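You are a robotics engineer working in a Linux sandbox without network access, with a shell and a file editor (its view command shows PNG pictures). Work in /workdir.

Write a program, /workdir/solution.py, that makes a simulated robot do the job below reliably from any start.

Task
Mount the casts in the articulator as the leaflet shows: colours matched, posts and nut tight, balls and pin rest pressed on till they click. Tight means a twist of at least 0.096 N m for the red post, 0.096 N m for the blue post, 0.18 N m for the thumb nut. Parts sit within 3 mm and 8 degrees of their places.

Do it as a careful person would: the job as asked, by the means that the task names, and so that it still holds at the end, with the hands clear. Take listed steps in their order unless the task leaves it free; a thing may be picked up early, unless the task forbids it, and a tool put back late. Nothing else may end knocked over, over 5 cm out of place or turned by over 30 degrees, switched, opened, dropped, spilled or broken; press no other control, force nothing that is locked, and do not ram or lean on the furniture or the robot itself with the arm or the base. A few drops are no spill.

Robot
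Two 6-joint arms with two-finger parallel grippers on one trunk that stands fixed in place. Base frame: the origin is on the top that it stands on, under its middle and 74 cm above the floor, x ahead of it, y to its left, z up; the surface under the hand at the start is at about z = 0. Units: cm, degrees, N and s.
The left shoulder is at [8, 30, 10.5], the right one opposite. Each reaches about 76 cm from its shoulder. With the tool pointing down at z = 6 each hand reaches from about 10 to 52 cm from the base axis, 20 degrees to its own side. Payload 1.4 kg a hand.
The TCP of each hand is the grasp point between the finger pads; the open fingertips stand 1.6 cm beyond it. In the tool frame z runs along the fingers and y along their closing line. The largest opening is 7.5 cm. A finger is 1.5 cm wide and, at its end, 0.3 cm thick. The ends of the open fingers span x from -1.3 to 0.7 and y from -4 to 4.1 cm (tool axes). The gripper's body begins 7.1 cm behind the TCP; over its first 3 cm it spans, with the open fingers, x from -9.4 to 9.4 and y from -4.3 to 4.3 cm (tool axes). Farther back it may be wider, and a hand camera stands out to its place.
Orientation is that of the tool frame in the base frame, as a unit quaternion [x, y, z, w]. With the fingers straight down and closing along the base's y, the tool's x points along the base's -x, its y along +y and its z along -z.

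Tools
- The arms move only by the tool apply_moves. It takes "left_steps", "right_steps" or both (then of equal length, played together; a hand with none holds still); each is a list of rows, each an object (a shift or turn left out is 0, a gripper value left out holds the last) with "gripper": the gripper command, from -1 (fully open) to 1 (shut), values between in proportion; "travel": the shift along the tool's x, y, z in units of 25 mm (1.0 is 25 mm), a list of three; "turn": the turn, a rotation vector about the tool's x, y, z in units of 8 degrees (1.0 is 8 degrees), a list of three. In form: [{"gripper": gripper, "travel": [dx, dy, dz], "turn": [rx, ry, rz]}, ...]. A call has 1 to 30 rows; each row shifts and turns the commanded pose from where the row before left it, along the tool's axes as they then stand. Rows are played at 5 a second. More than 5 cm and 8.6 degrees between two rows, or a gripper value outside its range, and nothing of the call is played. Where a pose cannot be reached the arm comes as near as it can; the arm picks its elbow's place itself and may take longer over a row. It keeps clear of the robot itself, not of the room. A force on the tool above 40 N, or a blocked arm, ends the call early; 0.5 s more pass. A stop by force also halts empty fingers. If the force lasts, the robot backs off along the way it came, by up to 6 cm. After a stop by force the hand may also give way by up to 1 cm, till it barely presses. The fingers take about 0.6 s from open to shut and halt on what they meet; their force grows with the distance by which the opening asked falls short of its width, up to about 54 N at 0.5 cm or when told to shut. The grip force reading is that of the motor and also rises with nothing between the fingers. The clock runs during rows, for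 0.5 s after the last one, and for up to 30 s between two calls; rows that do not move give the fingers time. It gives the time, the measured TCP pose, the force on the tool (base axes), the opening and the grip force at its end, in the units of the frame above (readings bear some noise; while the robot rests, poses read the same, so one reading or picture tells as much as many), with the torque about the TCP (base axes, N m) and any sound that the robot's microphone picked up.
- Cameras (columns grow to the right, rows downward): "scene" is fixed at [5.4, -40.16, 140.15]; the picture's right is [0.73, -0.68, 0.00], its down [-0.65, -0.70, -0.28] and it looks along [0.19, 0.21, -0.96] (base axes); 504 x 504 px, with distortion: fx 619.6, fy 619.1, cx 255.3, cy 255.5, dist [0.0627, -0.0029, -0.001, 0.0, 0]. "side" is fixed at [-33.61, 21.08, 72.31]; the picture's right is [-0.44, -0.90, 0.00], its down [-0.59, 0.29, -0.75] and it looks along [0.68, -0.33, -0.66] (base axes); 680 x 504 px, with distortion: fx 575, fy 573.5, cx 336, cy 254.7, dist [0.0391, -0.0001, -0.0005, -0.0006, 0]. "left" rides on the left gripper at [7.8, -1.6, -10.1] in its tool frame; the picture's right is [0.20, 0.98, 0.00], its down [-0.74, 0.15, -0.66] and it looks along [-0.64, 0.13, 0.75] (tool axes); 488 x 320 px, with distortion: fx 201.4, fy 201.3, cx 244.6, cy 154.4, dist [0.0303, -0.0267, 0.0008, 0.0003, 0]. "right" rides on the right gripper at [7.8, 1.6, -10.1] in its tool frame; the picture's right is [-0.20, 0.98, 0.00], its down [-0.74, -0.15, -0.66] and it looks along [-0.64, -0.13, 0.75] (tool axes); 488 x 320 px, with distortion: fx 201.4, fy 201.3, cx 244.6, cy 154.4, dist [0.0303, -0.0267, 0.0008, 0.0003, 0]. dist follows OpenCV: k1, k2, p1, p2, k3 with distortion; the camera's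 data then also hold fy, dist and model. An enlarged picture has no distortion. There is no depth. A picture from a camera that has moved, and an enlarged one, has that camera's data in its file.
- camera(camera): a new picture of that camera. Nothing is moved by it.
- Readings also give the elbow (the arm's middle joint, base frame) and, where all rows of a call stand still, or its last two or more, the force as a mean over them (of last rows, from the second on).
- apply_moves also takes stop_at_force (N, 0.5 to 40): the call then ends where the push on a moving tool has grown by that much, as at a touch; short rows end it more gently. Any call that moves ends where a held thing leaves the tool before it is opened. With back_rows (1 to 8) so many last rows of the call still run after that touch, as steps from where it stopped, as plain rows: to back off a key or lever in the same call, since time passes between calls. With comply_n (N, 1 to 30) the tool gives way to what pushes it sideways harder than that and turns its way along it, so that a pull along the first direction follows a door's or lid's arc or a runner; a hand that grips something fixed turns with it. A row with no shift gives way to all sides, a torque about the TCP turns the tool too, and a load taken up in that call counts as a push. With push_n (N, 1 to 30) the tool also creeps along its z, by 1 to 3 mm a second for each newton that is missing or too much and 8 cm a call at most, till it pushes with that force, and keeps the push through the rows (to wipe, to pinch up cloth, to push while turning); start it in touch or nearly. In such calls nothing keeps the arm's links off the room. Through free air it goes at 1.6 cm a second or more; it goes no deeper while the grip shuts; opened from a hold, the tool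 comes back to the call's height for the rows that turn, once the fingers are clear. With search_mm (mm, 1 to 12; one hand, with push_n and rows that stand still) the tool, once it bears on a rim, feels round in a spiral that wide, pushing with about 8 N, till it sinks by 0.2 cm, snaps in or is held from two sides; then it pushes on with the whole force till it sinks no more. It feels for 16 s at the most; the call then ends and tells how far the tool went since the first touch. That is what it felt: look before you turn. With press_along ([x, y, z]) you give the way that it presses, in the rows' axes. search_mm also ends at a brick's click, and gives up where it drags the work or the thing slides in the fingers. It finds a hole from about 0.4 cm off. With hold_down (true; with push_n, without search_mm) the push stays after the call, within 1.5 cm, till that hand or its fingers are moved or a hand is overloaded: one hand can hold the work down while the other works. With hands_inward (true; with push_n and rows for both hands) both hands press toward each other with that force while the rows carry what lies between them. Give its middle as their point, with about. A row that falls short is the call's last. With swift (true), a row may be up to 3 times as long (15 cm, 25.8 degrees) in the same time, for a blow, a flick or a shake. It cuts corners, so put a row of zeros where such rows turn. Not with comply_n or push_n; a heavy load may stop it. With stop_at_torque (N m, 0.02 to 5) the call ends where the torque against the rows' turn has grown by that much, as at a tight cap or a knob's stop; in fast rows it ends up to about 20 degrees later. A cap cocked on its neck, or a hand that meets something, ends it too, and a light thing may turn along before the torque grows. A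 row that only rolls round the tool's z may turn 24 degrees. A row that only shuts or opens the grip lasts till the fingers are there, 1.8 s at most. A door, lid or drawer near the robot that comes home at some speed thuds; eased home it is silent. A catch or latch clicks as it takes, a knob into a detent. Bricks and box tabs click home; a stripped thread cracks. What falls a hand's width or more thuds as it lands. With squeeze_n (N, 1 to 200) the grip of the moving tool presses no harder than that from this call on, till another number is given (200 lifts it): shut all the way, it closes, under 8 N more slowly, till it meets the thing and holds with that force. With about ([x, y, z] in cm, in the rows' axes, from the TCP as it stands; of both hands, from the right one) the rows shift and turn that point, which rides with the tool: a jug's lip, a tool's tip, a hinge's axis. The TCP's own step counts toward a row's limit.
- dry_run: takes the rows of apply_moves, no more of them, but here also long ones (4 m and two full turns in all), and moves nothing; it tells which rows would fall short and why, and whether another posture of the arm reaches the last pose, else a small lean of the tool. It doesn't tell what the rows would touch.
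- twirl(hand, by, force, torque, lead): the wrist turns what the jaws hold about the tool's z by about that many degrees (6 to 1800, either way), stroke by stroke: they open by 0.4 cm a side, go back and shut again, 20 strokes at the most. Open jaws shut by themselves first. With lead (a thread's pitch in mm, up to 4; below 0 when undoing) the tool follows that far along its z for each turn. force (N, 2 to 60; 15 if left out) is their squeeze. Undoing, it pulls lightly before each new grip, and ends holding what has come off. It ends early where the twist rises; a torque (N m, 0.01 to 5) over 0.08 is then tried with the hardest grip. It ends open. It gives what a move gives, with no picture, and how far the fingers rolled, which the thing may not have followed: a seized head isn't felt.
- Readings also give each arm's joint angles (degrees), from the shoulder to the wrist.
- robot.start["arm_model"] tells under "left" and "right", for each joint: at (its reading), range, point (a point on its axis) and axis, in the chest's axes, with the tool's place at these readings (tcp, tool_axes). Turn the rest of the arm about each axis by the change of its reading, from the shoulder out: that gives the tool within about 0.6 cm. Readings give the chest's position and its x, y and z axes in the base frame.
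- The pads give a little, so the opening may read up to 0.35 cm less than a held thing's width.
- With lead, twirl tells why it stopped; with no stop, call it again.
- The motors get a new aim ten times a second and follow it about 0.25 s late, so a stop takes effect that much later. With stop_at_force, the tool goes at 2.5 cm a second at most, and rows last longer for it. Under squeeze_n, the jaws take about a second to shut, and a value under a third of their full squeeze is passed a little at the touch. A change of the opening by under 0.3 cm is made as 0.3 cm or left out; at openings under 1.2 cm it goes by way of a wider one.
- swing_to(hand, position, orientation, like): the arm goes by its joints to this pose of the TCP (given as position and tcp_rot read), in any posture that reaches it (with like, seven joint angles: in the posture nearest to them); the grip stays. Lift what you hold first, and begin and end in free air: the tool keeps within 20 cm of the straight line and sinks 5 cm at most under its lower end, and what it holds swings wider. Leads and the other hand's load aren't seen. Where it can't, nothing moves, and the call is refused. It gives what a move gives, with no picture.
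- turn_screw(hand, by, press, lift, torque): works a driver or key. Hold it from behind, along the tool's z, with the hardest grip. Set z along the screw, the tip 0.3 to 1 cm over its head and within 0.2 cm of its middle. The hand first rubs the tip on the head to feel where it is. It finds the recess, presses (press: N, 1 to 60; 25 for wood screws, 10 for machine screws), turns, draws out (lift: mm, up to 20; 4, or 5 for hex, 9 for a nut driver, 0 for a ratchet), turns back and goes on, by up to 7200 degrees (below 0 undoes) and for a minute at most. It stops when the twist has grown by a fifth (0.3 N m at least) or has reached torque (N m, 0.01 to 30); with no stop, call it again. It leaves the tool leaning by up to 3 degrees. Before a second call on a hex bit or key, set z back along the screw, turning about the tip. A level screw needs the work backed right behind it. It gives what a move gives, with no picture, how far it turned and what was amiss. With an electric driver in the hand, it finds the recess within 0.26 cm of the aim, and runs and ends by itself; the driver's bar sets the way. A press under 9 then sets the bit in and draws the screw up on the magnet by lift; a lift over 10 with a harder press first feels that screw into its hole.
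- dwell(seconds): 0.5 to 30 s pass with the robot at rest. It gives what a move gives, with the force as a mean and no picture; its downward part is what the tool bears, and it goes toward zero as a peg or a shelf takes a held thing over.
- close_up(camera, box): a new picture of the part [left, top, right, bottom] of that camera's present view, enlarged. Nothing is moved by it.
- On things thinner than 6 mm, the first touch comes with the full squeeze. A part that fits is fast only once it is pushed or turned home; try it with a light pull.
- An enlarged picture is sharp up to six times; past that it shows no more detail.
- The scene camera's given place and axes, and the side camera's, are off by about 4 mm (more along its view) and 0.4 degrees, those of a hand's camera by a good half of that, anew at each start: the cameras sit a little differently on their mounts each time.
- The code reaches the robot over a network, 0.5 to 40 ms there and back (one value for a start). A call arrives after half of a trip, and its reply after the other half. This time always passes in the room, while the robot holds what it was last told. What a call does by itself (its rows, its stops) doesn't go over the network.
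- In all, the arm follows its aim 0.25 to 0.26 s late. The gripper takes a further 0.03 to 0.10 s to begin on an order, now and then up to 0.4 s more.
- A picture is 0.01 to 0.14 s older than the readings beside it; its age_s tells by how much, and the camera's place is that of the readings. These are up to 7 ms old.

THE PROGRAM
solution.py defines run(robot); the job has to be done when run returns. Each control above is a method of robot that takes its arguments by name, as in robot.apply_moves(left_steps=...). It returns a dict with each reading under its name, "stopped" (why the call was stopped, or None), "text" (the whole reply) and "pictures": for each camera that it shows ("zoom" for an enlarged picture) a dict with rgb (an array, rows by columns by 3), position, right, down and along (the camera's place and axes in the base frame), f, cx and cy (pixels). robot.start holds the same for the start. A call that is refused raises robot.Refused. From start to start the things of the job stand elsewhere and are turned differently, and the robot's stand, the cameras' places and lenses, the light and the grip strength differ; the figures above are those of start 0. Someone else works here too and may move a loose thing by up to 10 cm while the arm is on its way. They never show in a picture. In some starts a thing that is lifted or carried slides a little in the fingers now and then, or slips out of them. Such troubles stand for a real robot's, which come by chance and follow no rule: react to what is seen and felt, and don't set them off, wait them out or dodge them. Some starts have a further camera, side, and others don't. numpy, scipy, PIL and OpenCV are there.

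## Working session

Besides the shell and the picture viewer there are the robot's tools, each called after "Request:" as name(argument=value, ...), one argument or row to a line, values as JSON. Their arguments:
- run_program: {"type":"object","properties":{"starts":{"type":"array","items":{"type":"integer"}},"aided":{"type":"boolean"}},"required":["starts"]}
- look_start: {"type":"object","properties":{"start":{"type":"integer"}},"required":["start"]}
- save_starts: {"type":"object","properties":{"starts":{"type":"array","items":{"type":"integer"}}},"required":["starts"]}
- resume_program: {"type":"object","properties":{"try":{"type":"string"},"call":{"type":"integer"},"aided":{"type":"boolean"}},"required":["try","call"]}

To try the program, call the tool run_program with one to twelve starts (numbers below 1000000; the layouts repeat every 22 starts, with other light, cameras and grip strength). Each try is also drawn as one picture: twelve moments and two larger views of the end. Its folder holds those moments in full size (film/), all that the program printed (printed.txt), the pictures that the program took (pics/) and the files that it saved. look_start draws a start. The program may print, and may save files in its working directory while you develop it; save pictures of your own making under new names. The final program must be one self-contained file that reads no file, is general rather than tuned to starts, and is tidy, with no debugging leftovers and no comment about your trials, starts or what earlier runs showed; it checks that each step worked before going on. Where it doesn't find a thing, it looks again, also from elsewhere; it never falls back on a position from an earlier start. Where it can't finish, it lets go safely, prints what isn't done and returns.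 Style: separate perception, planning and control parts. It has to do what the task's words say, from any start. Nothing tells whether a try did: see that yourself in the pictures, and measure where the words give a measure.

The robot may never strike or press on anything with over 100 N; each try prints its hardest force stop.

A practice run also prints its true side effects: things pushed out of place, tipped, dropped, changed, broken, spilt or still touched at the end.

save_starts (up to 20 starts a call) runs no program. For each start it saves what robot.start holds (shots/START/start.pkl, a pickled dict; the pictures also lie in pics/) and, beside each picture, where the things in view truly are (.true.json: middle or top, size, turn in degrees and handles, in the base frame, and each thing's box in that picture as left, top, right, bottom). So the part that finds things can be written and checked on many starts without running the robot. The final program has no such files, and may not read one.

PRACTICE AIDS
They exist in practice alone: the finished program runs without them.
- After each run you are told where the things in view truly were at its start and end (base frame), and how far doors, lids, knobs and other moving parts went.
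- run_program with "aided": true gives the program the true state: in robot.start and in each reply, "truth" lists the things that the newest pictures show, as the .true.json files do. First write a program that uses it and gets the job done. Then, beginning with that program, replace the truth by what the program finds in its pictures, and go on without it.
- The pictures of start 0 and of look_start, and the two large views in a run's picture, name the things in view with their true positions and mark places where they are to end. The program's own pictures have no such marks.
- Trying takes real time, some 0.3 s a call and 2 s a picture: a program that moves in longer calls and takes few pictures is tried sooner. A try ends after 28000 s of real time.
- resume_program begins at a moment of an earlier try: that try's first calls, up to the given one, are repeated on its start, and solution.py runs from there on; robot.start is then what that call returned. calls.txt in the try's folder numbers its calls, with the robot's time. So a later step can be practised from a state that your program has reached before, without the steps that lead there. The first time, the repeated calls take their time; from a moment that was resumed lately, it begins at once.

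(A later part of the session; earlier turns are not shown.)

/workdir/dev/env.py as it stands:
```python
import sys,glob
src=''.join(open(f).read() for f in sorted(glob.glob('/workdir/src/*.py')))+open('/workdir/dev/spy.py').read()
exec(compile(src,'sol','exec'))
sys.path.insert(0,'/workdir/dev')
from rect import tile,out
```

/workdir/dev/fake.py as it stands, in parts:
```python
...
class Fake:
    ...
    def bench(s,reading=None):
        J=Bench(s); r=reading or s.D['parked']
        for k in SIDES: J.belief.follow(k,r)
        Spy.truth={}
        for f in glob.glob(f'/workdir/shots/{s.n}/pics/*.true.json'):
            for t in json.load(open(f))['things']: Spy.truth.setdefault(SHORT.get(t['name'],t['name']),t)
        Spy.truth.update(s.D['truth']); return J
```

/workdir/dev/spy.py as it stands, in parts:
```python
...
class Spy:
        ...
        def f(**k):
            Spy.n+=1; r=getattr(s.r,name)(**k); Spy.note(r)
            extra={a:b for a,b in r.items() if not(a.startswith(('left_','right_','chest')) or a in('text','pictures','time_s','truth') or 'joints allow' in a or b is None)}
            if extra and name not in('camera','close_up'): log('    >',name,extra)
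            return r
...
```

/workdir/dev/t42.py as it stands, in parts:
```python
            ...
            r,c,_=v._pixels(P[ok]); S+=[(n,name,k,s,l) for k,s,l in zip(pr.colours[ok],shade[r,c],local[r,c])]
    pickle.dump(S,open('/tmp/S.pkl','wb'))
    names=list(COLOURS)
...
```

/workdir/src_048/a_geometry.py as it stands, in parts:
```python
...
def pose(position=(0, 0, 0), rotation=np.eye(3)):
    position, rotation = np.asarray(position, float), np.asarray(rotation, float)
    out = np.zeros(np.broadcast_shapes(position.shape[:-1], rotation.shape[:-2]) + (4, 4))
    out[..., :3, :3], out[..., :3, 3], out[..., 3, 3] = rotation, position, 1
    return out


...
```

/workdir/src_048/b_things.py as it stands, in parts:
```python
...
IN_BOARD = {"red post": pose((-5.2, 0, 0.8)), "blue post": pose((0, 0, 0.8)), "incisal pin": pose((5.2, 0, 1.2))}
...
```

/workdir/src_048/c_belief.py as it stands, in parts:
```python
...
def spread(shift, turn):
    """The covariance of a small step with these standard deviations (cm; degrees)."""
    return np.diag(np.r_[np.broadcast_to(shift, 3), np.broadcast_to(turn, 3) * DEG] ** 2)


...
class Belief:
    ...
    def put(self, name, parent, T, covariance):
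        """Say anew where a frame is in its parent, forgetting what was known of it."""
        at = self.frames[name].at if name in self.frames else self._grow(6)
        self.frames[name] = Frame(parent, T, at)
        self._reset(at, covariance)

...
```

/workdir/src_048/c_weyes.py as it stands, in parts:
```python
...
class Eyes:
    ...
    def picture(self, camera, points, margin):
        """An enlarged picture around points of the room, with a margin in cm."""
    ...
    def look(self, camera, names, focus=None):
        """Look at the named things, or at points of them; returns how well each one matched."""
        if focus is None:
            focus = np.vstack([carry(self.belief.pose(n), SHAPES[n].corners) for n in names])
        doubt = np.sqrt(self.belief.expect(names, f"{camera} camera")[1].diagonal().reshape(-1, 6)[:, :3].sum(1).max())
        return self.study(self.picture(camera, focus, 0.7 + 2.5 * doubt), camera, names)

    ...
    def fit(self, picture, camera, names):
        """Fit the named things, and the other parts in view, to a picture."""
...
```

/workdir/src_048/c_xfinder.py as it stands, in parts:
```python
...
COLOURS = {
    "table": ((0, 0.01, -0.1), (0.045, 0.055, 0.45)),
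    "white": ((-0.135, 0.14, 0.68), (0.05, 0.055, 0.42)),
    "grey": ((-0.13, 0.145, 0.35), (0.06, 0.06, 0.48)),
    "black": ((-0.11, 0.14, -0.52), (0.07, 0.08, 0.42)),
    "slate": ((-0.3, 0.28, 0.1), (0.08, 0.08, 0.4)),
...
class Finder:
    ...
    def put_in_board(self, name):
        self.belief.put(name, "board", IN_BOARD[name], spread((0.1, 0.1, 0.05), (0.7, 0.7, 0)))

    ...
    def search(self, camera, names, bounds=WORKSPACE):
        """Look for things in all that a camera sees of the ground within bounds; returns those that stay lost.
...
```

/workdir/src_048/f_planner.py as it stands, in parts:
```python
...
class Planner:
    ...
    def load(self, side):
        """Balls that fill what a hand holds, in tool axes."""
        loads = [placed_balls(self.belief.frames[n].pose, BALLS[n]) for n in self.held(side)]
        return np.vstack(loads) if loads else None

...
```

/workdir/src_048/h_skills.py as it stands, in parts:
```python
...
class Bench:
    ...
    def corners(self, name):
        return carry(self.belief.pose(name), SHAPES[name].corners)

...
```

View /workdir/pics/m1.png

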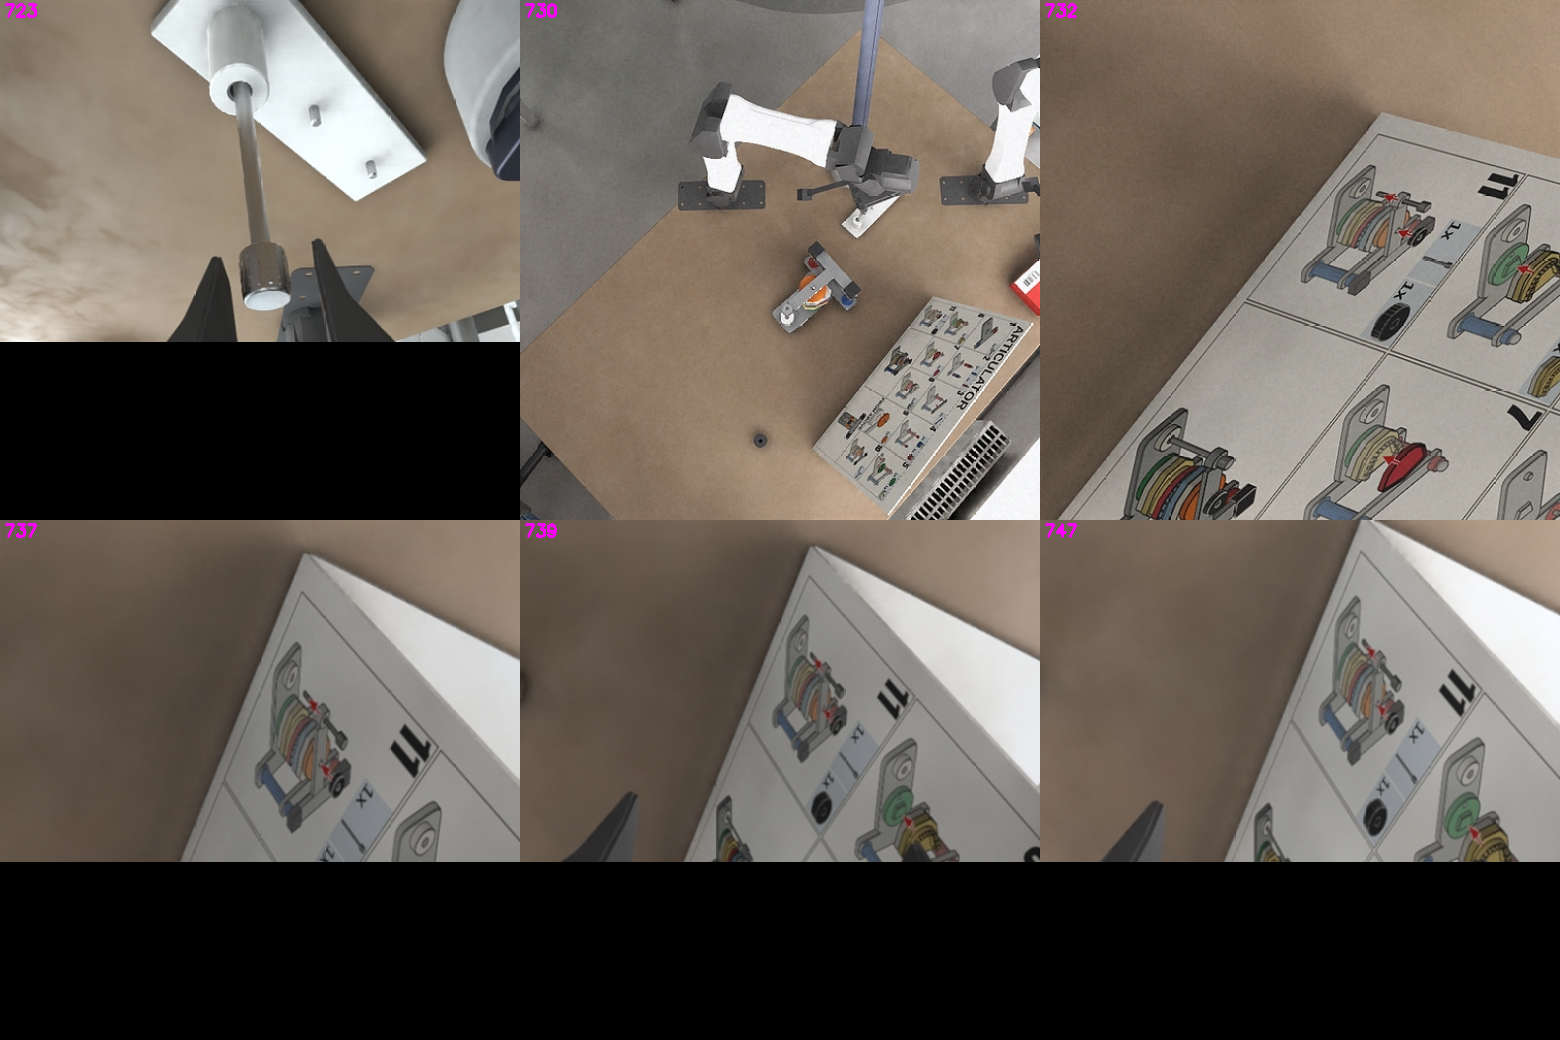

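```bash
cd /workdir && cat src/e_room.py && sed -n 1,140p src/c_belief.py
```

```text
def _finger_balls():
    """Balls (x, y outward from the pad, z, radius) that fill one finger, in tool axes."""
    balls = []
    for z, left, thick in ((1.42, -0.7, 0.3), (1.0, -1.1, 0.42), (0.5, -1.55, 0.56), (0.0, -2.0, 0.7),
                           (-0.7, -2.7, 0.95), (-1.5, -3.7, 1.25), (-2.4, -5.2, 1.7), (-3.4, -7.0, 2.2),
                           (-4.7, -9.4, 2.4)):
        r = thick / 2
        count = int(min(5, np.ceil((0.55 - left) / (2.2 * r)) + 1))
        balls += [(x, r, z, r) for x in np.linspace(left + r, 0.55 - r, count)]
    return np.array(balls)


FINGER_BALLS = _finger_balls()
LINK_BALLS = 16


def hand_balls(opening, camera_side):
    """Balls (x, y, z, radius) that fill the hand with its camera, in tool axes."""
    fingers = [(FINGER_BALLS + (0, opening / 2, 0, 0)) * (1, side, 1, 1) for side in (1, -1)]
    body = [(x, y, -6.7, 1.5) for x in (-8.0, -5.6, -3.2, -0.7) for y in (-3.0, -1.0, 1.0, 3.0)]
    body += [(-4.56, 0, z, 3.4) for z in (-10.0, -13.0, -16.0)] + [(-8.0, 0, -9.7, 2.2)]
    body += [(x, camera_side * (x + 2) / 6.5, -11.7, 0.9) for x in (0.0, 2.0, 4.0, 6.0)]
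    body += [(8.6, camera_side * 1.75, -11.0, 2.4)]
    return np.vstack(fingers + [body])


@functools.cache
def link_balls(chain):
    """Balls that fill the arm's links at the rest posture: (link, balls) pairs."""
    _, shoulder, elbow, pitch, yaw, _ = chain.points
    upward = unit(np.cross(pitch - elbow, chain.axes[1]))
    knee = elbow + 4.5 * upward + 4 * unit(pitch - elbow)

    def row(a, b, count, radius):
        return np.c_[np.linspace(a, b, count), np.full(count, radius)]

    return [(1, row(shoulder + 0.3 * (elbow - shoulder), elbow, 5, 4.6)),
            (2, row(knee, pitch, 7, 4.3)),
            (3, np.vstack([row((pitch + yaw) / 2, yaw, 2, 4.6), [(*yaw - 2 * chain.axes[4], 4.3)]])),
            (4, row(chain.wrist, chain.wrist, 1, 3.8))]


def placed_balls(T, balls):
    centres = carry(T, balls[..., :3])
    return np.concatenate([centres, np.broadcast_to(balls[..., 3:], centres.shape[:-1] + (1,))], -1)


def arm_balls(hand, side, joints, opening, load=None):
    """Balls that fill an arm, its hand and its load (balls in tool axes), for one or many postures."""
    links = hand.footing @ np.array(hand.chain.links(joints + hand.joint_errors(hand.joints)))
    tool = links[5] @ hand.chain.tool
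    balls = [placed_balls(links[k], b) for k, b in link_balls(hand.chain)]
    balls.append(placed_balls(tool, hand_balls(opening, 1 if side == "right" else -1)))
    return np.concatenate(balls + ([] if load is None else [placed_balls(tool, load)]), -2)


class Room:
    """The table top and upright boxes with rounded corners that an arm has to keep clear of."""

    def __init__(self, boxes):
        poses, self.halves, self.rounding = (np.array(column, np.float32) for column in zip(*boxes))
        self.frames, self.centres = inverse(poses).astype(np.float32), poses[:, :3, 3]
        self.sizes = norm(self.halves)

    def clearance(self, balls, table=0.0, most=5.0):
        """The least free space, up to most, around each set of balls (n x m x 4)."""
        centres, radii = balls[..., :3].astype(np.float32), balls[..., 3].astype(np.float32)
        least = np.minimum((centres[..., 2] - radii).min(-1) + table, most)
        low, high = (centres - radii[..., None]).min(1), (centres + radii[..., None]).max(1)
        away = norm(np.maximum(np.maximum(low[:, None] - self.centres, self.centres - high[:, None]), 0))
        for k, near in enumerate((away - self.sizes < most).T):
            if not near.any():
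                continue
            over = np.abs(centres[near] @ self.frames[k, :3, :3].T + self.frames[k, :3, 3]) - self.halves[k]
            dx, dy = over[..., 0] + self.rounding[k], over[..., 1] + self.rounding[k]
            flat = np.hypot(np.maximum(dx, 0), np.maximum(dy, 0)) + np.minimum(np.maximum(dx, dy), 0)
            flat -= self.rounding[k]
            tall = over[..., 2]
            distance = np.hypot(np.maximum(flat, 0), np.maximum(tall, 0)) + np.minimum(np.maximum(flat, tall), 0)
            least[near] = np.minimum(least[near], (distance - radii[near]).min(-1))
        return least


class Guard:
    """Tells how far postures stay from those in which the robot halts an arm near its own body, or it has touched."""
    FINGER = np.array([(0.1, 0, 0.6, 0.6), (0.1, 0.8, -2.9, 0.8), (-3.5, -0.5, -3.6, 2.2),
                       (-0.2, 1.6, -6.2, 1.2), (-4.4, 0.8, -6.8, 1.9), (-8, 1.2, -6.2, 1.5)])
    HAND = np.array([(8.6, 1.9, -11.3, 1.3), (7.1, 1.9, -10.3, 1.4), (-7.3, 1.8, -7.3, 2.2), (-7.3, -1.8, -7.3, 2.2),
                     (-4.6, 0, -9.5, 3.7), (-4.6, 0, -14.5, 3), (-4.6, 0, -17.5, 3)])

    def __init__(self, chain, side):
        self.chain, self.hand = chain, self.HAND * (1, 1 if side == "right" else -1, 1, 1)
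        feet = [(pose(chain.foot * (1, side, 1)), (1.7, 8.8, 4.4), 0.1) for side in (1, -1)]
        self.fixed = Room(feet + [(pose(), (1.9, 1.9, 7.2), 1.9), (MAST_POSE @ pose(40 * Z), (0.1, 0.1, 40), 0.1)])
        _, shoulder, elbow, pitch, yaw, _ = chain.points
        self.shoulder = np.array([(*shoulder, 5.0), (*chain.foot[:2], shoulder[2], 4.8)])
        self.upper = np.c_[shoulder + np.outer((0.15, 0.3, 0.45, 0.6), elbow - shoulder), (4.9, 3.9, 4.1, 3.0)]
        self.wrist = np.array([(*pitch, 4.3), (*yaw, 3.7)])
        self.halts, self.touches = [], []

    def note_halt(self, joints, opening):
        """Take in that the robot halted the arm in this posture."""
        free = self.clearance(joints[None], opening)[0]
        if free < 2:
            self.halts.append((joints, free + 0.3))

    def clearance(self, joints, opening):
        links = self.chain.links(joints)
        fingers = [(self.FINGER + (0, opening / 2, 0, 0)) * (1, side, 1, 1) for side in (1, -1)]
        hand = placed_balls(links[5] @ self.chain.tool, np.vstack([self.hand, *fingers]))
        arm = np.hstack([placed_balls(links[0], self.shoulder), placed_balls(links[1], self.upper)])[:, None]
        apart = norm(hand[:, :, None, :3] - arm[..., :3]) - hand[:, :, None, 3] - arm[..., 3]
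        fixed = self.fixed.clearance(np.hstack([hand, placed_balls(links[3], self.wrist)]), np.inf, 8.0) - 2.5
        errors = [np.maximum(error - 0.12 * norm((joints - at) * JOINT_WEIGHTS), 0) for at, error in self.halts]
        touches = [norm((joints - at) * JOINT_WEIGHTS) - 3 for at in self.touches]
        return np.min([np.minimum(apart.min((1, 2)), fixed) - sum(errors), *touches], 0)


JOINT_WEIGHTS = np.array([40.0, 40.0, 35.0, 25.0, 20.0, 14.0])


def joint_way(a, b, step=1.5):
    count = int(np.ceil(norm((b - a) * JOINT_WEIGHTS) / step)) + 1
    return np.linspace(a, b, max(count, 2))


def find_route(start, goal, clearance, draw, margin):
    """Postures that lead from start to goal and keep a margin, except close to their ends."""
    ends = np.array([start, goal])
    at_ends = np.minimum(clearance(ends) - 0.15, margin)

    def free(a, b):
        way = joint_way(a, b)
        away = norm((way[:, None] - ends) * JOINT_WEIGHTS)
        needed = np.minimum((at_ends + 0.1 * away).min(1), margin)
        return all((clearance(way[s]) >= needed[s]).all() for s in (np.s_[len(way) // 2 % 4::4], np.s_[:]))

    if free(start, goal):
        return [start, goal]
    random = np.random.default_rng(0)
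    trees = [([start], [None]), ([goal], [None])]

    def grow(tree, aim, longest):
        nodes, parents = tree
        distances = norm((np.array(nodes) - aim) * JOINT_WEIGHTS)
        k = int(distances.argmin())
        new = nodes[k] + (aim - nodes[k]) * min(1, longest / (distances[k] + 1e-9))
        if not free(nodes[k], new):
            return None
        nodes.append(new)
        parents.append(k)
        return new

    def branch(tree):
        k, out = len(tree[0]) - 1, []
        while k is not None:
            out.append(tree[0][k])
            k = tree[1][k]
        return out

    for turn, aim in enumerate(draw(random)):
        new = grow(trees[turn % 2], aim, random.uniform(6, 30))
        if new is not None and grow(trees[1 - turn % 2], new, np.inf) is not None:
            route = branch(trees[0])[::-1] + branch(trees[1])[1:]
            break
    else:
        return None
    for _ in range(2):
        dense = [route[0]] + [q for a, b in zip(route, route[1:]) for q in joint_way(a, b, 8)[1:]]
        route, k = [dense[0]], 0
        while k < len(dense) - 1:
            k = next((j for j in range(len(dense) - 1, k + 1, -1) if free(dense[k], dense[j])), k + 1)
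            route.append(dense[k])
        route = route[::-1]
    return route


# ======================================================================================
# Perception: one joint belief about the arms' errors and the places of things
# ======================================================================================


def spread(shift, turn):
    """The covariance of a small step with these standard deviations (cm; degrees)."""
    return np.diag(np.r_[np.broadcast_to(shift, 3), np.broadcast_to(turn, 3) * DEG] ** 2)


def reading_pose(reading, side):
    return pose(reading[f"{side}_position"], Rotation.from_quat(reading[f"{side}_tcp_rot"]).as_matrix())


def read_joints(chain, reading, side):
    """An arm's joint angles; the tool's pose tells them more finely than their own readings do."""
    rough, fine = np.array(reading[f"{side}_joint angles"])[JOINTS] * DEG, chain.solve(reading_pose(reading, side))[0]
    return fine if np.abs(fine - rough).max() < 4 * DEG else rough


class HandError:
    """How a hand's true pose differs from its reading.

    The values are a shift and a lean of the arm's foot, then for each joint an offset, its give
    under the arm's weight and a wandering rest. Play in the gears is followed from the readings.
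    """
    GIVE = np.array([0, 0.045, 0.045, 0.3, 0.5, 0]) * DEG
    WANDER = np.array([0.07, 0.06, 0.08, 0.15, 0.13, 0.15]) * DEG
    PRIOR = np.r_[1.1, 0.9, 0.5, np.array([0.7, 0.7, 0.7, 0.6, 0.6, 3.0, 3.0, 3.5]) * DEG, 0.5 * GIVE, WANDER]
    PLAY = np.array([0.12, 0, 0, 0.04, 0.05, 0.02]) * DEG

    def __init__(self, chain, at, joints):
        self.chain, self.at, self.values = chain, at, np.zeros(len(self.PRIOR))
        self.wandering = slice(at.stop - 6, at.stop)
        self.joints, self.play = joints, np.zeros(6)

    @property
    def footing(self):
        return shifted(turned(np.eye(4), rot(np.r_[self.values[3:5], 0]), self.chain.foot), self.values[:3])

    def joint_errors(self, joints):
        offsets, give, wander = self.values[5:].reshape(3, 6)
        return offsets + (self.GIVE + give) * self.chain.torques(joints) + wander

    def true_pose(self, joints):
        return self.footing @ self.chain.forward(joints + self.joint_errors(joints))

    def joints_for(self, T):
        """The joint readings at which the hand is truly at T, and the room left in their range."""
        joints, slack = self.chain.solve(inverse(self.footing) @ T)
        joints = joints - self.joint_errors(joints - self.values[5:11])
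        return joints, np.where(slack < -0.9, slack, self.chain.slack(joints))

    @property
    def pose(self):
        return self.true_pose(self.joints + self.play)

    def slope(self):
        """How a step of the true pose, in its own axes, depends on the values."""
        T = self.pose
        of_foot = adjoint(inverse(shifted(T, -self.chain.foot)))[:, :5]
        rates = self.chain.rates(self.joints + self.joint_errors(self.joints))
        rates = np.vstack([T[:3, :3].T @ rates[:3], T[:3, :3].T @ rates[3:]])
        return np.hstack([of_foot, rates, rates * self.chain.torques(self.joints), rates])


@dataclass
class Frame:
    """A thing or a camera: its pose in its parent's frame, and its place in the covariance."""
    parent: str
    pose: np.ndarray
    at: slice


class Belief:
    """A Kalman filter over frames that hang on the room (None), on a hand or on each other."""

    def __init__(self):
        self.covariance = np.zeros((0, 0))
        self.frames, self.hands = {}, {}

    def _grow(self, count):
        self.covariance = np.pad(self.covariance, (0, count))
        return slice(len(self.covariance) - count, len(self.covariance))

    def _reset(self, at, covariance):
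        self.covariance[at], self.covariance[:, at] = 0, 0
        self.covariance[at, at] = covariance

    def add_hand(self, side, chain, reading):
        hand = self.hands[side] = HandError(chain, self._grow(len(HandError.PRIOR)), read_joints(chain, reading, side))
        self._reset(hand.at, np.diag(hand.PRIOR ** 2))

    def put(self, name, parent, T, covariance):
        """Say anew where a frame is in its parent, forgetting what was known of it."""
        at = self.frames[name].at if name in self.frames else self._grow(6)
        self.frames[name] = Frame(parent, T, at)
        self._reset(at, covariance)

    def lose(self, name):
        """Forget where a thing is. Till it is found again it lies far under the floor, with all that rides on it."""
        self.put(name, None, pose(-1000 * Z), np.zeros((6, 6)))

    def known(self, names):
        return [name for name in names if self.pose(name)[2, 3] > -100]

    def loosen(self, name, covariance):
        at = self.frames[name].at
        self.covariance[at, at] += covariance

    def _fade(self, at, kept, covariance):
        self.covariance[at] *= kept
        self.covariance[:, at] *= kept
        self.covariance[at, at] += (1 - kept ** 2) * covariance

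    def fade(self, name, kept, covariance):
        """Let a frame's small offset from its parent partly give way to a new, unknown one."""
        frame = self.frames[name]
        frame.pose = nudge(kept * step_of(frame.pose))
        self._fade(frame.at, kept, covariance)

    def _loosen_level(self, name, covariance):
        level_axes = adjoint(pose(rotation=self.pose(name)[:3, :3].T))
        self.loosen(name, level_axes @ covariance @ level_axes.T)

    def stir(self, name, shift, turn):
        """Allow for a slide and a spin of a thing on what it rests on (cm; degrees)."""
        self._loosen_level(name, spread((shift, shift, 0), (0, 0, turn)))

    def sag(self, name, depth):
        """Allow for a held thing's slide under its own weight."""
        self._loosen_level(name, spread((0, 0, depth), 0))

    def shake(self, side, turn):
        """Allow for a bend of each joint of an arm by about this many degrees."""
        at = self.hands[side].wandering
        self.covariance[at, at] += (turn * DEG) ** 2 * np.eye(6)
```

```bash
cd /workdir && cat src/f_planner.py
```

```text
# ======================================================================================
# Planning: grips and moves
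# ======================================================================================

PAD = np.array([(x, 0, z) for z in np.arange(1.55, -1.6, -0.1) for x in np.arange(0.55, max(-1.5, 0.9 * z - 1.95), -0.1)])


@dataclass
class Grip:
    """A pose of the tool in a part's frame, the part's width between the pads, and a penalty.

    With a skew the hand comes turned about the upright, and the closing fingers turn the part.
    They also level it, as they always close along a level line.
    """
    pose: np.ndarray
    width: float
    cost: float = 0.0
    spare: float = 1.3
    skew: float = 0.0

    @property
    def opening(self):
        return min(self.width + self.spare, FULL_OPENING)

    def on(self, T):
        """Where the tool goes for this grip on a part at the pose T."""
        tool = T @ self.pose
        levelling = turn_onto(tool[:3, 1], unit(tool[:3, 1] * (1, 1, 0)))
        return turned(tool, rot(self.skew * Z) @ levelling, tool[:3, 3])


def grips_at(centre, heights, width, yaws=(0,), tilts=range(-50, 51, 10), cost=0.0):
    """Grips whose pads close on an upright line of a part, between two heights.

    At yaw 0 they close along the part's y. A tilt turns the tool about its closing line.
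    """
    out = []
    for tilt in tilts:
        lean = DOWN @ rot(tilt * DEG * Y)
        pad = PAD @ lean.T
        lift = heights[0] - pad[:, 2].min()
        ahead = -pad[pad[:, 2] + lift < heights[1] + 0.01, 0].mean() if tilt else 0.0
        out += [Grip(flat_pose(*centre, yaw * DEG) @ pose((ahead, 0, lift), lean), width, cost) for yaw in yaws]
    return out


def side_grips(heights, width):
    """Grips on a round part that lies on its side, with the fingertips just clear of the table."""
    out = []
    for tilt in (45, 50, 55, 60, 70, 80, 90, 100, 110, 120, 130, 135):
        for side in (1, -1):
            lean = DOWN @ rot(side * tilt * DEG * Y)
            pad = PAD @ lean.T
            ahead = -side * (width / 2 - 0.2 - (-side * pad[:, 0]).max())
            touching = pad[np.abs(pad[:, 0] + ahead) < 0.1, 2]
            lift = max(np.mean(heights) - touching.mean(), (heights[0] - pad[:, 2].min()) if tilt < 90 else -np.inf)
            out.append(Grip(pose((ahead, 0, lift), lean), width, 0.3 if side > 0 else 0.8))
    return out


def end_grips(length):
    """Grips on both ends of a short round part that lies on its side."""
    lying = pose(length / 2 * Z, np.array([-Y, Z, -X]).T)
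    return [Grip(lying @ grip.pose, length, 1.0) for grip in grips_at((0, 0), (-0.65, 0.5), length, both_ways(0))]


def tip_presses(centre, radius):
    """Poses in which the nearly shut fingertips bear on a ball, or with radius 0 on a flat top."""
    out = []
    for tilt in range(-20, 21, 5):
        lean = DOWN @ rot(tilt * DEG * Y)
        tip = (-0.5 * np.sign(tilt) * (radius == 0), 0, 1.55 + 0.9 * radius)
        out.append(Grip(pose(centre - lean @ tip, lean), 0.0, abs(tilt) / 10, 0.6))
    return out


def both_ways(*yaws):
    return [yaw + half for yaw in yaws for half in (0, 180)]


def cast_grips(heights):
    return grips_at((0, 0), heights, 5.6, both_ways(0)) + grips_at((0, 1.4), heights, 6.65, both_ways(90), cost=0.5)


def outline_grips(outline, heights):
    """Grips across a flat part, at all the yaws at which its two farthest ends lie opposite each other."""
    out = []
    for yaw in range(0, 360, 10):
        turn = rot(yaw * DEG * Z)[:2, :2]
        seen = outline @ turn
        ends = np.array([np.average(seen, 0, np.exp(side * seen[:, 1] / 0.1)) for side in (1, -1)])
        offset, width = np.ptp(ends, axis=0)
        if offset < 1.3:
            out += grips_at(turn @ ends.mean(0), heights, width, [yaw], cost=0.5 + offset)
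    return out


ANY_YAW = range(0, 360, 15)
GRIPS = {
    "base": grips_at((0, 0.5), (0.5, 1.5), 6.4, both_ways(90)) + grips_at((0, -4), (0.5, 1.5), 6.4, both_ways(90), cost=0.5),
    "red post": grips_at((0, 0), (4.2, 6.7), 1.8, tilts=range(-70, 71, 10)) + side_grips((4.2, 6.7), 1.8),
    "beam": grips_at((0, 0), (0.15, 1.0), 2.2),
    "red ball": grips_at((0, 0), (0.25, 1.3), 1.8) + side_grips((0.15, 1.3), 1.8),
    "green plate": grips_at((0, 0), (0.2, 1.0), 5.6, ANY_YAW),
    "pin rest": grips_at((0, 0), (0.25, 1.2), 3.0),
    "lower cast": cast_grips((0.9, 2.3)),
    "wax bite": grips_at((0, -0.2), (0.15, 1.0), 5.1, both_ways(0)) + grips_at((0, 1.0), (0.15, 1.0), 6.6, both_ways(90), cost=0.5),
    "upper cast": cast_grips((2.0, 3.7)),
    "upper arm": grips_at((0, 2.6), (0.45, 1.2), 2.4, both_ways(90)),
    "incisal pin": grips_at((0, 0), (10.0, 11.6), 1.4, tilts=range(-35, 16, 5))
    + grips_at((0, 0), (10.0, 11.6), 1.4, tilts=(-60, -50, -40, 30, 40, 50), cost=4) + side_grips((10.0, 11.6), 1.4),
    "thumb nut": grips_at((0, 0), (0.3, 1.6), 2.8),
}
GRIPS.update({"blue post": GRIPS["red post"], "blue ball": GRIPS["red ball"], "orange plate": GRIPS["green plate"]})
OFF_CENTRE_GRIPS = {
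    "red ball": end_grips(2.58),
    "blue ball": end_grips(2.58),
    "upper arm": [g for x in (-2.7, 2.7) for g in grips_at((x, 5.78), (0.45, 1.2), 2.4, both_ways(0))],
    "beam": [g for x in (-3.5, 3.5) for g in grips_at((x, 0), (0.15, 1.0), 2.2)],
}
OUTLINE_GRIPS = {"lower cast": outline_grips(CAST, (0.9, 2.3)), "wax bite": outline_grips(BITE, (0.15, 1.0)),
                 "upper cast": outline_grips(CAST, (2.0, 3.7))}
SCREW_GRIPS = {name: grips_at((0, 0), heights, width, tilts=(0, 5, -5, 10, -10, 20, -20, 30, -30, 40, -40, 50, -50)) for name, heights, width in (
    ("red post", (4.2, 6.7), 1.8), ("blue post", (4.2, 6.7), 1.8), ("thumb nut", (0.3, 1.6), 2.8))}
PRESSES = {"red ball": tip_presses(1.88 * Z, 0.7), "blue ball": tip_presses(1.88 * Z, 0.7), "pin rest": tip_presses(1.2 * Z, 0)}


def alike(name, T):
    """The turns about its own z that leave a part at the pose T as it is; on its side, y ends level."""
    if name not in ROUND_PARTS:
        yaws = np.array([0, np.pi][:1 + (name == "beam")])
    elif lies(T):
        yaws = np.arctan2(T[2, 1], T[2, 0]) + np.array([0, np.pi])
    else:
        yaws = np.array(ANY_YAW) * DEG - yaw_of(T)
    return pose(rotation=rot(yaws[:, None] * Z))


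def all_grips(name, T):
    """Every grip on a part at the pose T, also those that only serve to shift it."""
    skews = range(-30, 31, 10) if lies(T) or name not in ROUND_PARTS else [0]
    return OUTLINE_GRIPS.get(name) or [
        replace(g, pose=turn @ g.pose, skew=skew * DEG, spare=g.spare + abs(skew) / 20, cost=g.cost + abs(skew) / 10)
        for turn in alike(name, T) for g in GRIPS[name] + OFF_CENTRE_GRIPS.get(name, []) for skew in skews]


def solid_box(solid, margin):
    """The centre, half sizes and corner radius of a box around a solid."""
    halves = np.ptp(solid.corners, axis=0) / 2
    corners = np.abs(solid.corners - solid.centre)[:, :2]
    rounding = max(r for r in np.linspace(0, halves[:2].min(), 9)
                   if norm(np.maximum(corners - halves[:2] + r, 0)).max() < r + 0.06)
    return solid.centre, halves + margin, rounding + margin


def box_balls(centre, halves, rounding):
    radius = max(halves.min(), 0.6)
    inner = np.maximum(halves - radius, 0)
    places = np.array(list(itertools.product(*(np.linspace(-h, h, int(np.ceil(h / radius)) + 1) for h in inner))))
    flat = np.maximum(np.abs(places[:, :2]) - halves[:2] + rounding, 0)
    excess = np.maximum(norm(flat) - max(rounding - radius, 0), 0) * (rounding > radius)
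    places[:, :2] -= np.sign(places[:, :2]) * unit(flat) * excess[:, None]
    return np.c_[centre + places, np.full(len(places), radius)]


BOXES = {name: [solid_box(s, 0.4 * (name in SCENERY)) for s in shape.solids] for name, shape in SHAPES.items()}
BALLS = {name: np.vstack([box_balls(*box) for box in boxes]) for name, boxes in BOXES.items() if name not in SCENERY}


PARKINGS = np.array([(swing, -22, 106, 75, 90, 0) for swing in (-15, -30, -45)] + [(-60, 15, 80, 60, 90, 0)]) * DEG
RAISED = np.array([-15, -22, 84, 75, 90, 0]) * DEG
CAUTIONS = 0.6, 0.1, -0.4
RELAY_COST = 3.0
SIGHT_LINE = np.linspace((7.8, 0, -10, 0), (3.8, 0, -2.5, 0), 6)


@dataclass
class Leg:
    """One carry: the hand, its grip, the pose to put the part in, and whether that is its seat."""
    side: str
    grip: Grip
    goal: np.ndarray
    cost: float
    last: bool = False


class Planner:
    """Finds postures, routes and grips that keep clear of everything that is known."""

    def __init__(self, belief, finder):
        self.belief, self.finder, self.working = belief, finder, None
        self.passed = np.vstack([arm_balls(hand, side, np.array([hand.joints, PARKINGS[0]]), FULL_OPENING).reshape(-1, 4)
                                 for side, hand in belief.hands.items()])
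        self.guards = {side: Guard(hand.chain, side) for side, hand in belief.hands.items()}
        self.obstacles = [(MAST_POSE @ pose(45 * Z), (2.6, 2.6, 45), 2.6), (pose(), (5.3, 5.3, 5), 5.3), (pose(), (4.3, 4.3, 11), 4.3)]
        self.caution, self.parking = CAUTIONS[0], PARKINGS[0]
        self.restless, self.random = 0.0, np.random.default_rng(0)

    def somehow(self, *plans):
        """What one of these ways of planning finds, as cautiously and with the idle arm as little aside as will do."""
        for self.caution, plan, self.parking in itertools.product(CAUTIONS, plans, PARKINGS):
            found = plan()
            if found is not None:
                return found
        self.caution, self.parking = CAUTIONS[0], PARKINGS[0]
        return None

    def overhang(self, side, joints):
        """How far an arm sticks out beyond the table and where it has been; there is no telling what stands there."""
        known = Area(np.vstack([self.finder.table.corners, self.passed[:, :3]]))
        return -known.depth(arm_balls(self.belief.hands[side], side, joints, FULL_OPENING)).min(-1)

    def keeps_in(self, side, joints):
        return self.overhang(side, joints) < 2

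    def parked(self, side):
        return self.parking if self.keeps_in(side, self.parking) else PARKINGS[0]

    def held(self, side):
        return [n for n in SHAPES if self.belief.root(n) == side]

    def load(self, side):
        """Balls that fill what a hand holds, in tool axes."""
        loads = [placed_balls(self.belief.frames[n].pose, BALLS[n]) for n in self.held(side)]
        return np.vstack(loads) if loads else None

    def room(self, side, moved=None, parked=False):
        """What one arm has to keep clear of, now or once the other is parked; moved gives other poses for some things."""
        poses = {n: self.belief.pose(n) for n in self.belief.known(SHAPES) if self.belief.root(n) is None}
        poses.update(moved or {})
        boxes = [(T @ pose(centre), halves, rounding) for n, T in poses.items() if T is not None
                 for centre, halves, rounding in BOXES[n]]
        for other, hand in self.belief.hands.items():
            boxes += [(T @ pose(hand.chain.foot), (3.7, 10.1, 6.7), 0.1) for T in (np.eye(4), hand.footing)]
            if other != side:
                boxes.append((pose(hand.chain.foot + (0, 0, 7)), (5.5, 5.5, 8), 5.5))
                balls = arm_balls(hand, other, self.parked(other) if parked else hand.joints, FULL_OPENING)
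                boxes += [(pose(b[:3]), (b[3] + 4,) * 3, b[3] + 4) for b in balls[balls[:, 3] > 0.75][::2]]
        return Room(boxes + self.obstacles)

    def clearance(self, side, room, joints, opening, load=None, table=0.0):
        balls = arm_balls(self.belief.hands[side], side, joints, opening, load)
        balls[..., :LINK_BALLS, 3] += 0.4 + self.caution
        guard = self.guards[side].clearance(joints, opening) - self.caution
        return np.minimum(room.clearance(balls, table), guard)

    def route(self, side, goal, opening):
        """Postures that lead the arm, with what it holds, to the posture goal."""
        hand, room, load = self.belief.hands[side], self.room(side), self.load(side)
        if self.clearance(side, room, goal[None], opening, load)[0] < -0.5:
            raise Trouble(f"something is in the {side} arm's way")

        def draw(random):
            for reach in (0.15, 0.3, 0.5, 0.9, 1.3):
                low, high = np.minimum(hand.joints, goal) - reach, np.maximum(hand.joints, goal) + reach
                yield from hand.chain.within(random.uniform(low, high, (60, 6)), 3 * DEG)

        def anywhere(joints):
            return self.clearance(side, room, joints, opening, load)

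        def over_table(joints):
            return np.minimum(anywhere(joints), 2.5 + allowed - self.overhang(side, joints))

        allowed = max(self.overhang(side, np.array([hand.joints, goal])).max() + 0.5, 2)
        for clearance, margin in itertools.product((over_table, anywhere), (2.5, 1.2)):
            route = find_route(hand.joints, goal, clearance, draw, margin)
            if route is not None:
                return np.array(route)
        raise Trouble(f"the {side} arm finds no free way")

    def eased(self, side, T):
        """The posture for a pose, with the tool leaning outward as far as the wrist needs it."""
        hand = self.belief.hands[side]
        axis = unit(np.cross(T[:3, 3] - hand.chain.foot, Z))
        joints, slack = hand.joints_for(np.array([turned(T, rot(a * DEG * axis), T[:3, 3]) for a in range(0, 50, 3)]))
        return joints[np.argmax(slack >= min(slack.max(), 2 * DEG))] if slack.max() > 0 else None

    def over(self, side, T, heights, opening):
        """The posture at the first of these heights over a pose that the arm reaches freely, or else at the last."""
        room, load = self.room(side), self.load(side)
        for height in heights:
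            joints = self.eased(side, shifted(T, height * Z))
            if joints is not None and self.clearance(side, room, joints[None], opening, load)[0] > 0:
                break
        return joints

    def tool_costs(self, side, tools, openings, room, lift):
        """How bad each pose of the tool is for a hand that comes to it from above; inf where it won't do."""
        hand = self.belief.hands[side]
        costs = np.full(len(tools), np.inf)
        use = np.flatnonzero(tools[:, 2, 2] < -0.2)
        if not len(use):
            return costs
        ways = [hand.joints_for(shifted(tools[use], height * Z)) for height in (0, lift)]
        slack = np.min([s for _, s in ways], 0)
        for opening in np.unique(openings[use][slack > 1.5 * DEG]):
            pick = np.flatnonzero((slack > 1.5 * DEG) & (openings[use] == opening))
            low, high = (q[pick] for q, _ in ways)
            free = self.clearance(side, room, low, opening, table=0.45)
            for share in (0.5, 1):
                still = free > 0.15
                if still.any():
                    free[still] = np.minimum(free[still], self.clearance(side, room, (low + share * (high - low))[still], opening))
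            hidden = 2 * (1.2 - room.clearance(placed_balls(tools[use[pick]], SIGHT_LINE), np.inf)).clip(0, 1.5)
            risk = 0.5 / free.clip(0.1) + 6 * DEG / slack[pick] + 0.6 * self.overhang(side, low).clip(0)
            costs[use[pick]] = np.where(free > 0.15, risk + hidden, np.inf)
        return costs + np.arccos(-tools[:, 2, 2].clip(-1, 1)) / (40 * DEG)

    def grip_costs(self, side, name, grips, T, lift, among=None):
        """For each grip on a part at the pose T: how bad it is, and the best turn of it about the part."""
        turns = alike(name, T)
        among = np.arange(len(grips)) if among is None else np.flatnonzero(among)
        tools = T @ turns @ np.array([grips[k].pose for k in among])[:, None]
        openings = np.repeat([grips[k].opening for k in among], len(turns))
        costs = np.full((len(grips), len(turns)), np.inf)
        room = self.room(side, {name: T}, parked=True)
        costs[among] = self.tool_costs(side, tools.reshape(-1, 4, 4), openings, room, lift).reshape(len(among), -1)
        costs += self.restless * self.random.random(costs.shape[0])[:, None]
        return costs.min(1) + [g.cost / 2 for g in grips], turns[costs.argmin(1)]

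    def viewpoint(self, side, target, roll, distance=10):
        """A free posture from which a hand's camera sees a point, with the tool rolled by that much."""
        hand, room = self.belief.hands[side], self.room(side, parked=True)
        outward = np.arctan2(*(target - hand.chain.foot)[1::-1])
        for farther, lean in itertools.product((0, 4, 8, 14, 20), (10, 20, 30, 0, 40, 50, -10)):
            R = rot(outward * Z) @ rot(-lean * DEG * Y) @ DOWN @ rot(roll * DEG * Z)
            joints, slack = hand.joints_for(pose(target - R @ (4.9 - 0.29 * (distance + farther), 0, distance + farther), R))
            if slack > 3 * DEG and self.clearance(side, room, joints[None], FULL_OPENING)[0] > 4 and self.keeps_in(side, joints):
                return joints
        return None

    def aside(self, side, joints, opening):
        """A free posture like this one, but with the camera swung round the tool for a second view."""
        hand = self.belief.hands[side]
        rolls = np.outer(np.array([55, 45, 35]) * DEG, [1, -1]).ravel() * np.sign(hand.joints[5] - joints[5] + 1e-6)
        postures = joints + np.outer(rolls, np.eye(6)[5])
        free = self.clearance(side, self.room(side), postures, opening, self.load(side))
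        fine = (free > 1.2) & (hand.chain.slack(postures) > 1.5 * DEG)
        return postures[fine.argmax()] if fine.any() else None

    def approach(self, name, grips):
        """The hand and the grip that come best to just over a part, or None."""
        raised = [replace(g, pose=shifted(g.pose, 0.6 * Z)) for g in grips]
        ways = {side: self.grip_costs(side, name, raised, self.belief.pose(name), 0.5) for side in SIDES}
        side = min(SIDES, key=lambda s: ways[s][0].min() + self.change_cost(s))
        costs, turns = ways[side]
        k = costs.argmin()
        return (side, replace(grips[k], pose=turns[k] @ grips[k].pose)) if np.isfinite(costs[k]) else None

    def change_cost(self, side):
        return 0.0 if side == self.working else 0.5

    def sweep(self, name, T, grips):
        """The hand, the grip and the angle of the longest clockwise stroke that turns a part at T."""
        yaws = -np.arange(0, 720, 6) * DEG
        turns = pose(rotation=rot(yaws[:, None] * Z))
        strokes = []
        for side, grip in itertools.product(SIDES, grips):
            room = self.room(side, {name: T}, parked=True)
            costs = self.tool_costs(side, T @ turns[:60] @ grip.pose, np.full(60, grip.opening), room, 0.6)
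            fine = np.tile(costs < 6, 2)
            for first in np.flatnonzero(fine[:60] & ~np.roll(fine, 1)[:60]):
                count = np.argmin(fine[first:])
                worth = min(count, 34) * (1 - 0.12 * (costs[(first + np.arange(count)) % 60].mean() + self.change_cost(side)))
                first, count = first + max(count - 34, 0) // 2, min(count, 34)
                strokes.append((worth, side, replace(grip, pose=turns[first] @ grip.pose), (count - 1) * 6 * DEG))
        return max(strokes, key=lambda s: s[0])[1:] if strokes else None

    def handy_rests(self, name, T, sides, near):
        """For each of a few places that these hands reach well: the free poses in which a part at T may be left there."""
        spots = grid_of([(8, -45), (52, 46)], 3.0)
        spots = spots[self.finder.table.depth(spots) > 5 + SHAPES[name].radius]
        rests = pose(level(spots, 0))[:, None] @ resting_poses(name, T)
        balls, free = placed_balls(rests.reshape(-1, 4, 4), BALLS[name]), np.inf
        awkward = 0.05 * norm(spots - near[:2]) + 0.5 * self.finder.unexplained(level(spots, 0))
        for side in sides:
            room, outward = self.room(side, {name: None}, True), spots - self.belief.hands[side].chain.foot[:2]
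            free = np.minimum(free, room.clearance(balls, np.inf).reshape(len(spots), -1))
            tools = pose(level(spots, 3), rot(np.arctan2(*outward.T[::-1])[:, None] * Z) @ rot(-10 * DEG * Y) @ DOWN)
            awkward += (np.abs(norm(outward) - 34) + self.tool_costs(side, tools, np.full(len(spots), 5.0), room, 3)) / len(sides)
        order = np.argsort(awkward - 2 * free.mean(1))
        order = order[np.isfinite(awkward[order]) & (free[order].max(1) > 2)]
        return [rests[k][free[k] > 2] for k in order[spread_out(spots[order], 7, 6)]]

    def transfer(self, name, T, goal, lift, drop):
        """The first leg of a part's way from T to its goal: straight there, or to a rest on the table for a new grip."""
        grips = GRIPS[name]
        takes = {side: self.grip_costs(side, name, grips, T, lift) for side in SIDES}
        gives = {side: self.grip_costs(side, name, grips, goal, drop) for side in SIDES}

        def leg(side, take, give, to):
            costs = take[0] + give[0]
            k = costs.argmin()
            grip = replace(grips[k], pose=take[1][k] @ grips[k].pose)
            return Leg(side, grip, to @ give[1][k] @ inverse(take[1][k]), costs[k], to is goal)

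        plans = [[leg(side, takes[side], gives[side], goal)] for side in SIDES]

        def cost(plan):
            return sum(one.cost for one in plan) + RELAY_COST * (len(plan) - 1) + self.change_cost(plan[0].side)

        for first, second in sorted(itertools.product(SIDES, SIDES), key=lambda p: takes[p[0]][0].min() + gives[p[1]][0].min()):
            floor = takes[first][0].min() + gives[second][0].min() + RELAY_COST + 2
            if min(map(cost, plans)) <= floor + 1:
                break
            for rests in self.handy_rests(name, T, {first, second}, goal[:3, 3]):
                if min(map(cost, plans)) <= floor + 1:
                    break
                for rest in rests:
                    put = self.grip_costs(first, name, grips, rest, 1.5, np.isfinite(takes[first][0]))
                    if np.isfinite(put[0].min()):
                        again = self.grip_costs(second, name, grips, rest, 1.5, np.isfinite(gives[second][0]))
                        plans.append([leg(first, takes[first], put, rest), leg(second, again, gives[second], goal)])
        best = min(plans, key=cost)
        return best[0] if np.isfinite(cost(best)) else None

    def put_away(self, side, name, grip, fall=0.0):
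        """Legs that take a part in this grip to handy places on the table, or so little over it; the best first."""
        T, room, legs = self.belief.pose(name), self.room(side, {name: None}, True), []
        for rest in itertools.chain(*self.handy_rests(name, T, [side], T[:3, 3])):
            rests = rest @ alike(name, np.eye(4))
            costs = self.tool_costs(side, shifted(rests @ grip.pose, fall * Z), np.full(len(rests), grip.opening), room, 1.5)
            costs[np.abs((rests @ grip.pose)[:, 2, 1]) > 0.14] = np.inf
            legs.append(Leg(side, grip, rests[costs.argmin()], costs.min()))
        return sorted((leg for leg in legs if np.isfinite(leg.cost)), key=lambda leg: leg.cost)

    def bring_nearer(self, name, T, goal, lift, drop):
        """A leg that takes a part, by whatever grip reaches it, to a place from where it can go on; or None."""
        grips, own = all_grips(name, T), {name: None if name in OUTLINE_GRIPS else T}
        tools, openings = np.array([g.on(T) for g in grips]), np.array([g.opening for g in grips])
        costs = np.array([self.tool_costs(side, tools, openings, self.room(side, own, True), lift) for side in SIDES])
        costs += [g.cost + self.restless * self.random.random() for g in grips]
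        best = zip(*np.unravel_index(np.argsort(costs, None)[:min(np.isfinite(costs).sum(), 3)], costs.shape))
        legs = (leg for hand, k in best for leg in self.put_away(SIDES[hand], name, grips[k])[:24:2])
        return next((leg for leg in legs if self.transfer(name, leg.goal, goal, 1.5, drop)), None)

    def room_for_posts(self):
        """Where a stud is too near an arm's foot to screw a post on: a leg that slides the base a little. Else None."""
        T, feet = self.belief.pose("base"), np.array([hand.chain.foot for hand in self.belief.hands.values()])

        def room_at(B):
            return norm(carry(B, np.array([step.seat for step in STEPS[:2]]))[:, None] - feet).min()

        if room_at(T) > 12.5:
            return None
        middle, room = point(T, SHAPES["base"].centre), self.room("left", {"base": None}, True)
        goals = [shifted(turned(T, rot(yaw * DEG * Z), middle), shift)
                 for shift in level(np.vstack([circle(3.4)[::2], circle(2)[::5]]), 0) for yaw in range(-18, 19, 6)]
        for goal in sorted(goals, key=room_at, reverse=True)[:40]:
            if room.clearance(placed_balls(between(T, goal, (0.5, 1)), BALLS["base"]), np.inf).min() > 0.8:
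                leg = self.somehow(lambda: self.transfer("base", T, goal, 1.5, 1.5))
                if leg and leg.last:
                    return leg
        return None

    def next_leg(self, step, seat):
        task = step.name, self.belief.pose(step.name), seat, step.lift, step.entry + 0.7
        return self.somehow(lambda: self.transfer(*task), lambda: self.bring_nearer(*task))


def spread_out(spots, apart, count):
    """The numbers of the first few spots that lie this far apart."""
    out = []
    for k, spot in enumerate(spots):
        if len(out) < count and (norm(spots[out] - spot) >= apart).all():
            out.append(k)
    return out


def resting_poses(name, T):
    """The poses in which a part that is now at T may be left on the table, with its middle over the origin."""
    yaws = np.arange(0, 360, 45) * DEG
    count = 0 if name == "incisal pin" else 1 if name in ROUND_PARTS else 4 if name == "beam" else 8
    standing = [flat_pose(0, 0, yaw) for yaw in yaws[:count]]
    may_lie = name == "incisal pin" or "ball" in name or lies(T) and name in ROUND_PARTS
    return np.array(standing + [lying_pose(name, 0, 0, yaw) for yaw in yaws if may_lie])
```

```bash
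cd /workdir && grep -n "good" src/c_vision.py && cat > dev/t84.py <<'EOF'
"""scene-camera match of the parts in the board, and of parts supposed where none is"""
from fake import *
for L in [int(a) for a in sys.argv[1:]]:
    r=Fake(L); J=r.bench()
    if J.finder.search('scene',['board']): print(L,'no board'); continue
    o=[]
    for n in IN_BOARD:
        J.finder.put_in_board(n); f=J.eyes.look('scene',[n])[n]; o.append('%s %.2f l%.0f'%(n[:4],f.match,f.length))
    # pin supposed on the table beside the board
    for d in ((5.2,2.0,1.2),(2.6,0,1.2),(7.2,0,1.2)):
        J.belief.put('incisal pin','board',pose(d),spread((0.1,0.1,0.05),(0.7,0.7,0))); f=J.eyes.fit(J.eyes.picture('scene',J.corners('incisal pin'),1.0),'scene',['incisal pin'])['incisal pin']; o.append('none %.2f l%.0f'%(f.match,f.length))
    print(L,*o,sep=' | ',flush=True)
EOF
cd dev && (python3 t84.py 23 14 109 124 116 122 > /tmp/a.txt 2>&1 & python3 t84.py 151 105 118 155 104 148 > /tmp/b.txt 2>&1; wait; cat /tmp/a.txt /tmp/b.txt)
```

```text
139:    def good(self):
23 | red  0.87 l14 | blue 0.89 l13 | inci 0.78 l8 | none 0.03 l10 | none 0.01 l10 | none 0.20 l9
14 | red  0.81 l15 | blue 0.79 l15 | inci 0.69 l9 | none 0.28 l8 | none 0.00 l11 | none 0.16 l11
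109 no board
124 | red  0.76 l15 | blue 0.81 l15 | inci 0.67 l9 | none 0.29 l10 | none 0.04 l12 | none 0.12 l11
116 no board
122 | red  0.00 l0 | blue 0.00 l0 | inci 0.67 l12 | none 0.10 l14 | none 0.02 l12 | none 0.11 l14
151 no board
105 | red  0.83 l18 | blue 0.00 l0 | inci 0.00 l0 | none 0.00 l0 | none 0.00 l0 | none 0.00 l0
118 | red  0.76 l15 | blue 0.83 l15 | inci 0.75 l9 | none 0.15 l10 | none 0.16 l11 | none 0.22 l9
155 | red  0.83 l17 | blue 0.81 l16 | inci 0.65 l12 | none 0.18 l14 | none 0.11 l15 | none 0.13 l14
104 | red  0.83 l15 | blue 0.79 l15 | inci 0.75 l9 | none 0.29 l10 | none 0.03 l12 | none 0.20 l12
148 | red  0.84 l15 | blue 0.82 l14 | inci 0.74 l9 | none 0.60 l6 | none 0.03 l12 | none 0.10 l12
```

```bash
cd /workdir/dev && cat > t85.py <<'EOF'
from feas import *
S=pickle.load(open('/tmp/S.pkl','rb')); names=list(COLOURS)
def maps(shade,C):
    likely=np.array([(1+(((shade-np.array(m))/np.array(d))**2).sum(-1)/6)**-4.5 for m,d in C.values()])
    return dict(zip(C,likely/(0.8*likely.max(0)+0.2*likely+0.004)))
def report(C,alias):
    per={}
    for n,name,k,s,l in S: per.setdefault((name,names[k],n),[]).append(s)
    out={}
    for (name,col,n),ss in per.items(): out.setdefault((name,col),[]).append(maps(np.array(ss),C)[alias.get(col,col)].mean())
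    return out
old=report(COLOURS,{})
C={k:v for k,v in COLOURS.items() if k!='pink'}
res=[]
for red in (((0.7,0.12,-0.15),(0.3,0.11,0.5)),((0.68,0.14,-0.1),(0.26,0.1,0.48))):
    C['red']=red; res.append(report(C,{'pink':'red'}))
for key in sorted(old):
    a=[np.percentile(r[key],[0,5,50]) for r in [old]+res]
    if np.abs(a[0]-a[1]).max()>.015: print('%12s %7s n%3d'%(*key,len(old[key])),*a)
EOF
python3 t85.py
```

```text
        base     red n 64 [0.91 0.96 0.99] [0.95 0.98 0.99] [0.93 0.97 0.99]
       board     red n 56 [0.8  0.88 0.98] [0.8  0.9  0.99] [0.8  0.88 0.98]
orange plate   table n 68 [0.77 0.85 0.95] [0.76 0.83 0.93] [0.77 0.85 0.95]
    wax bite    pink n 58 [0.8  0.81 0.92] [0.99 0.99 0.99] [0.98 0.99 0.99]
```

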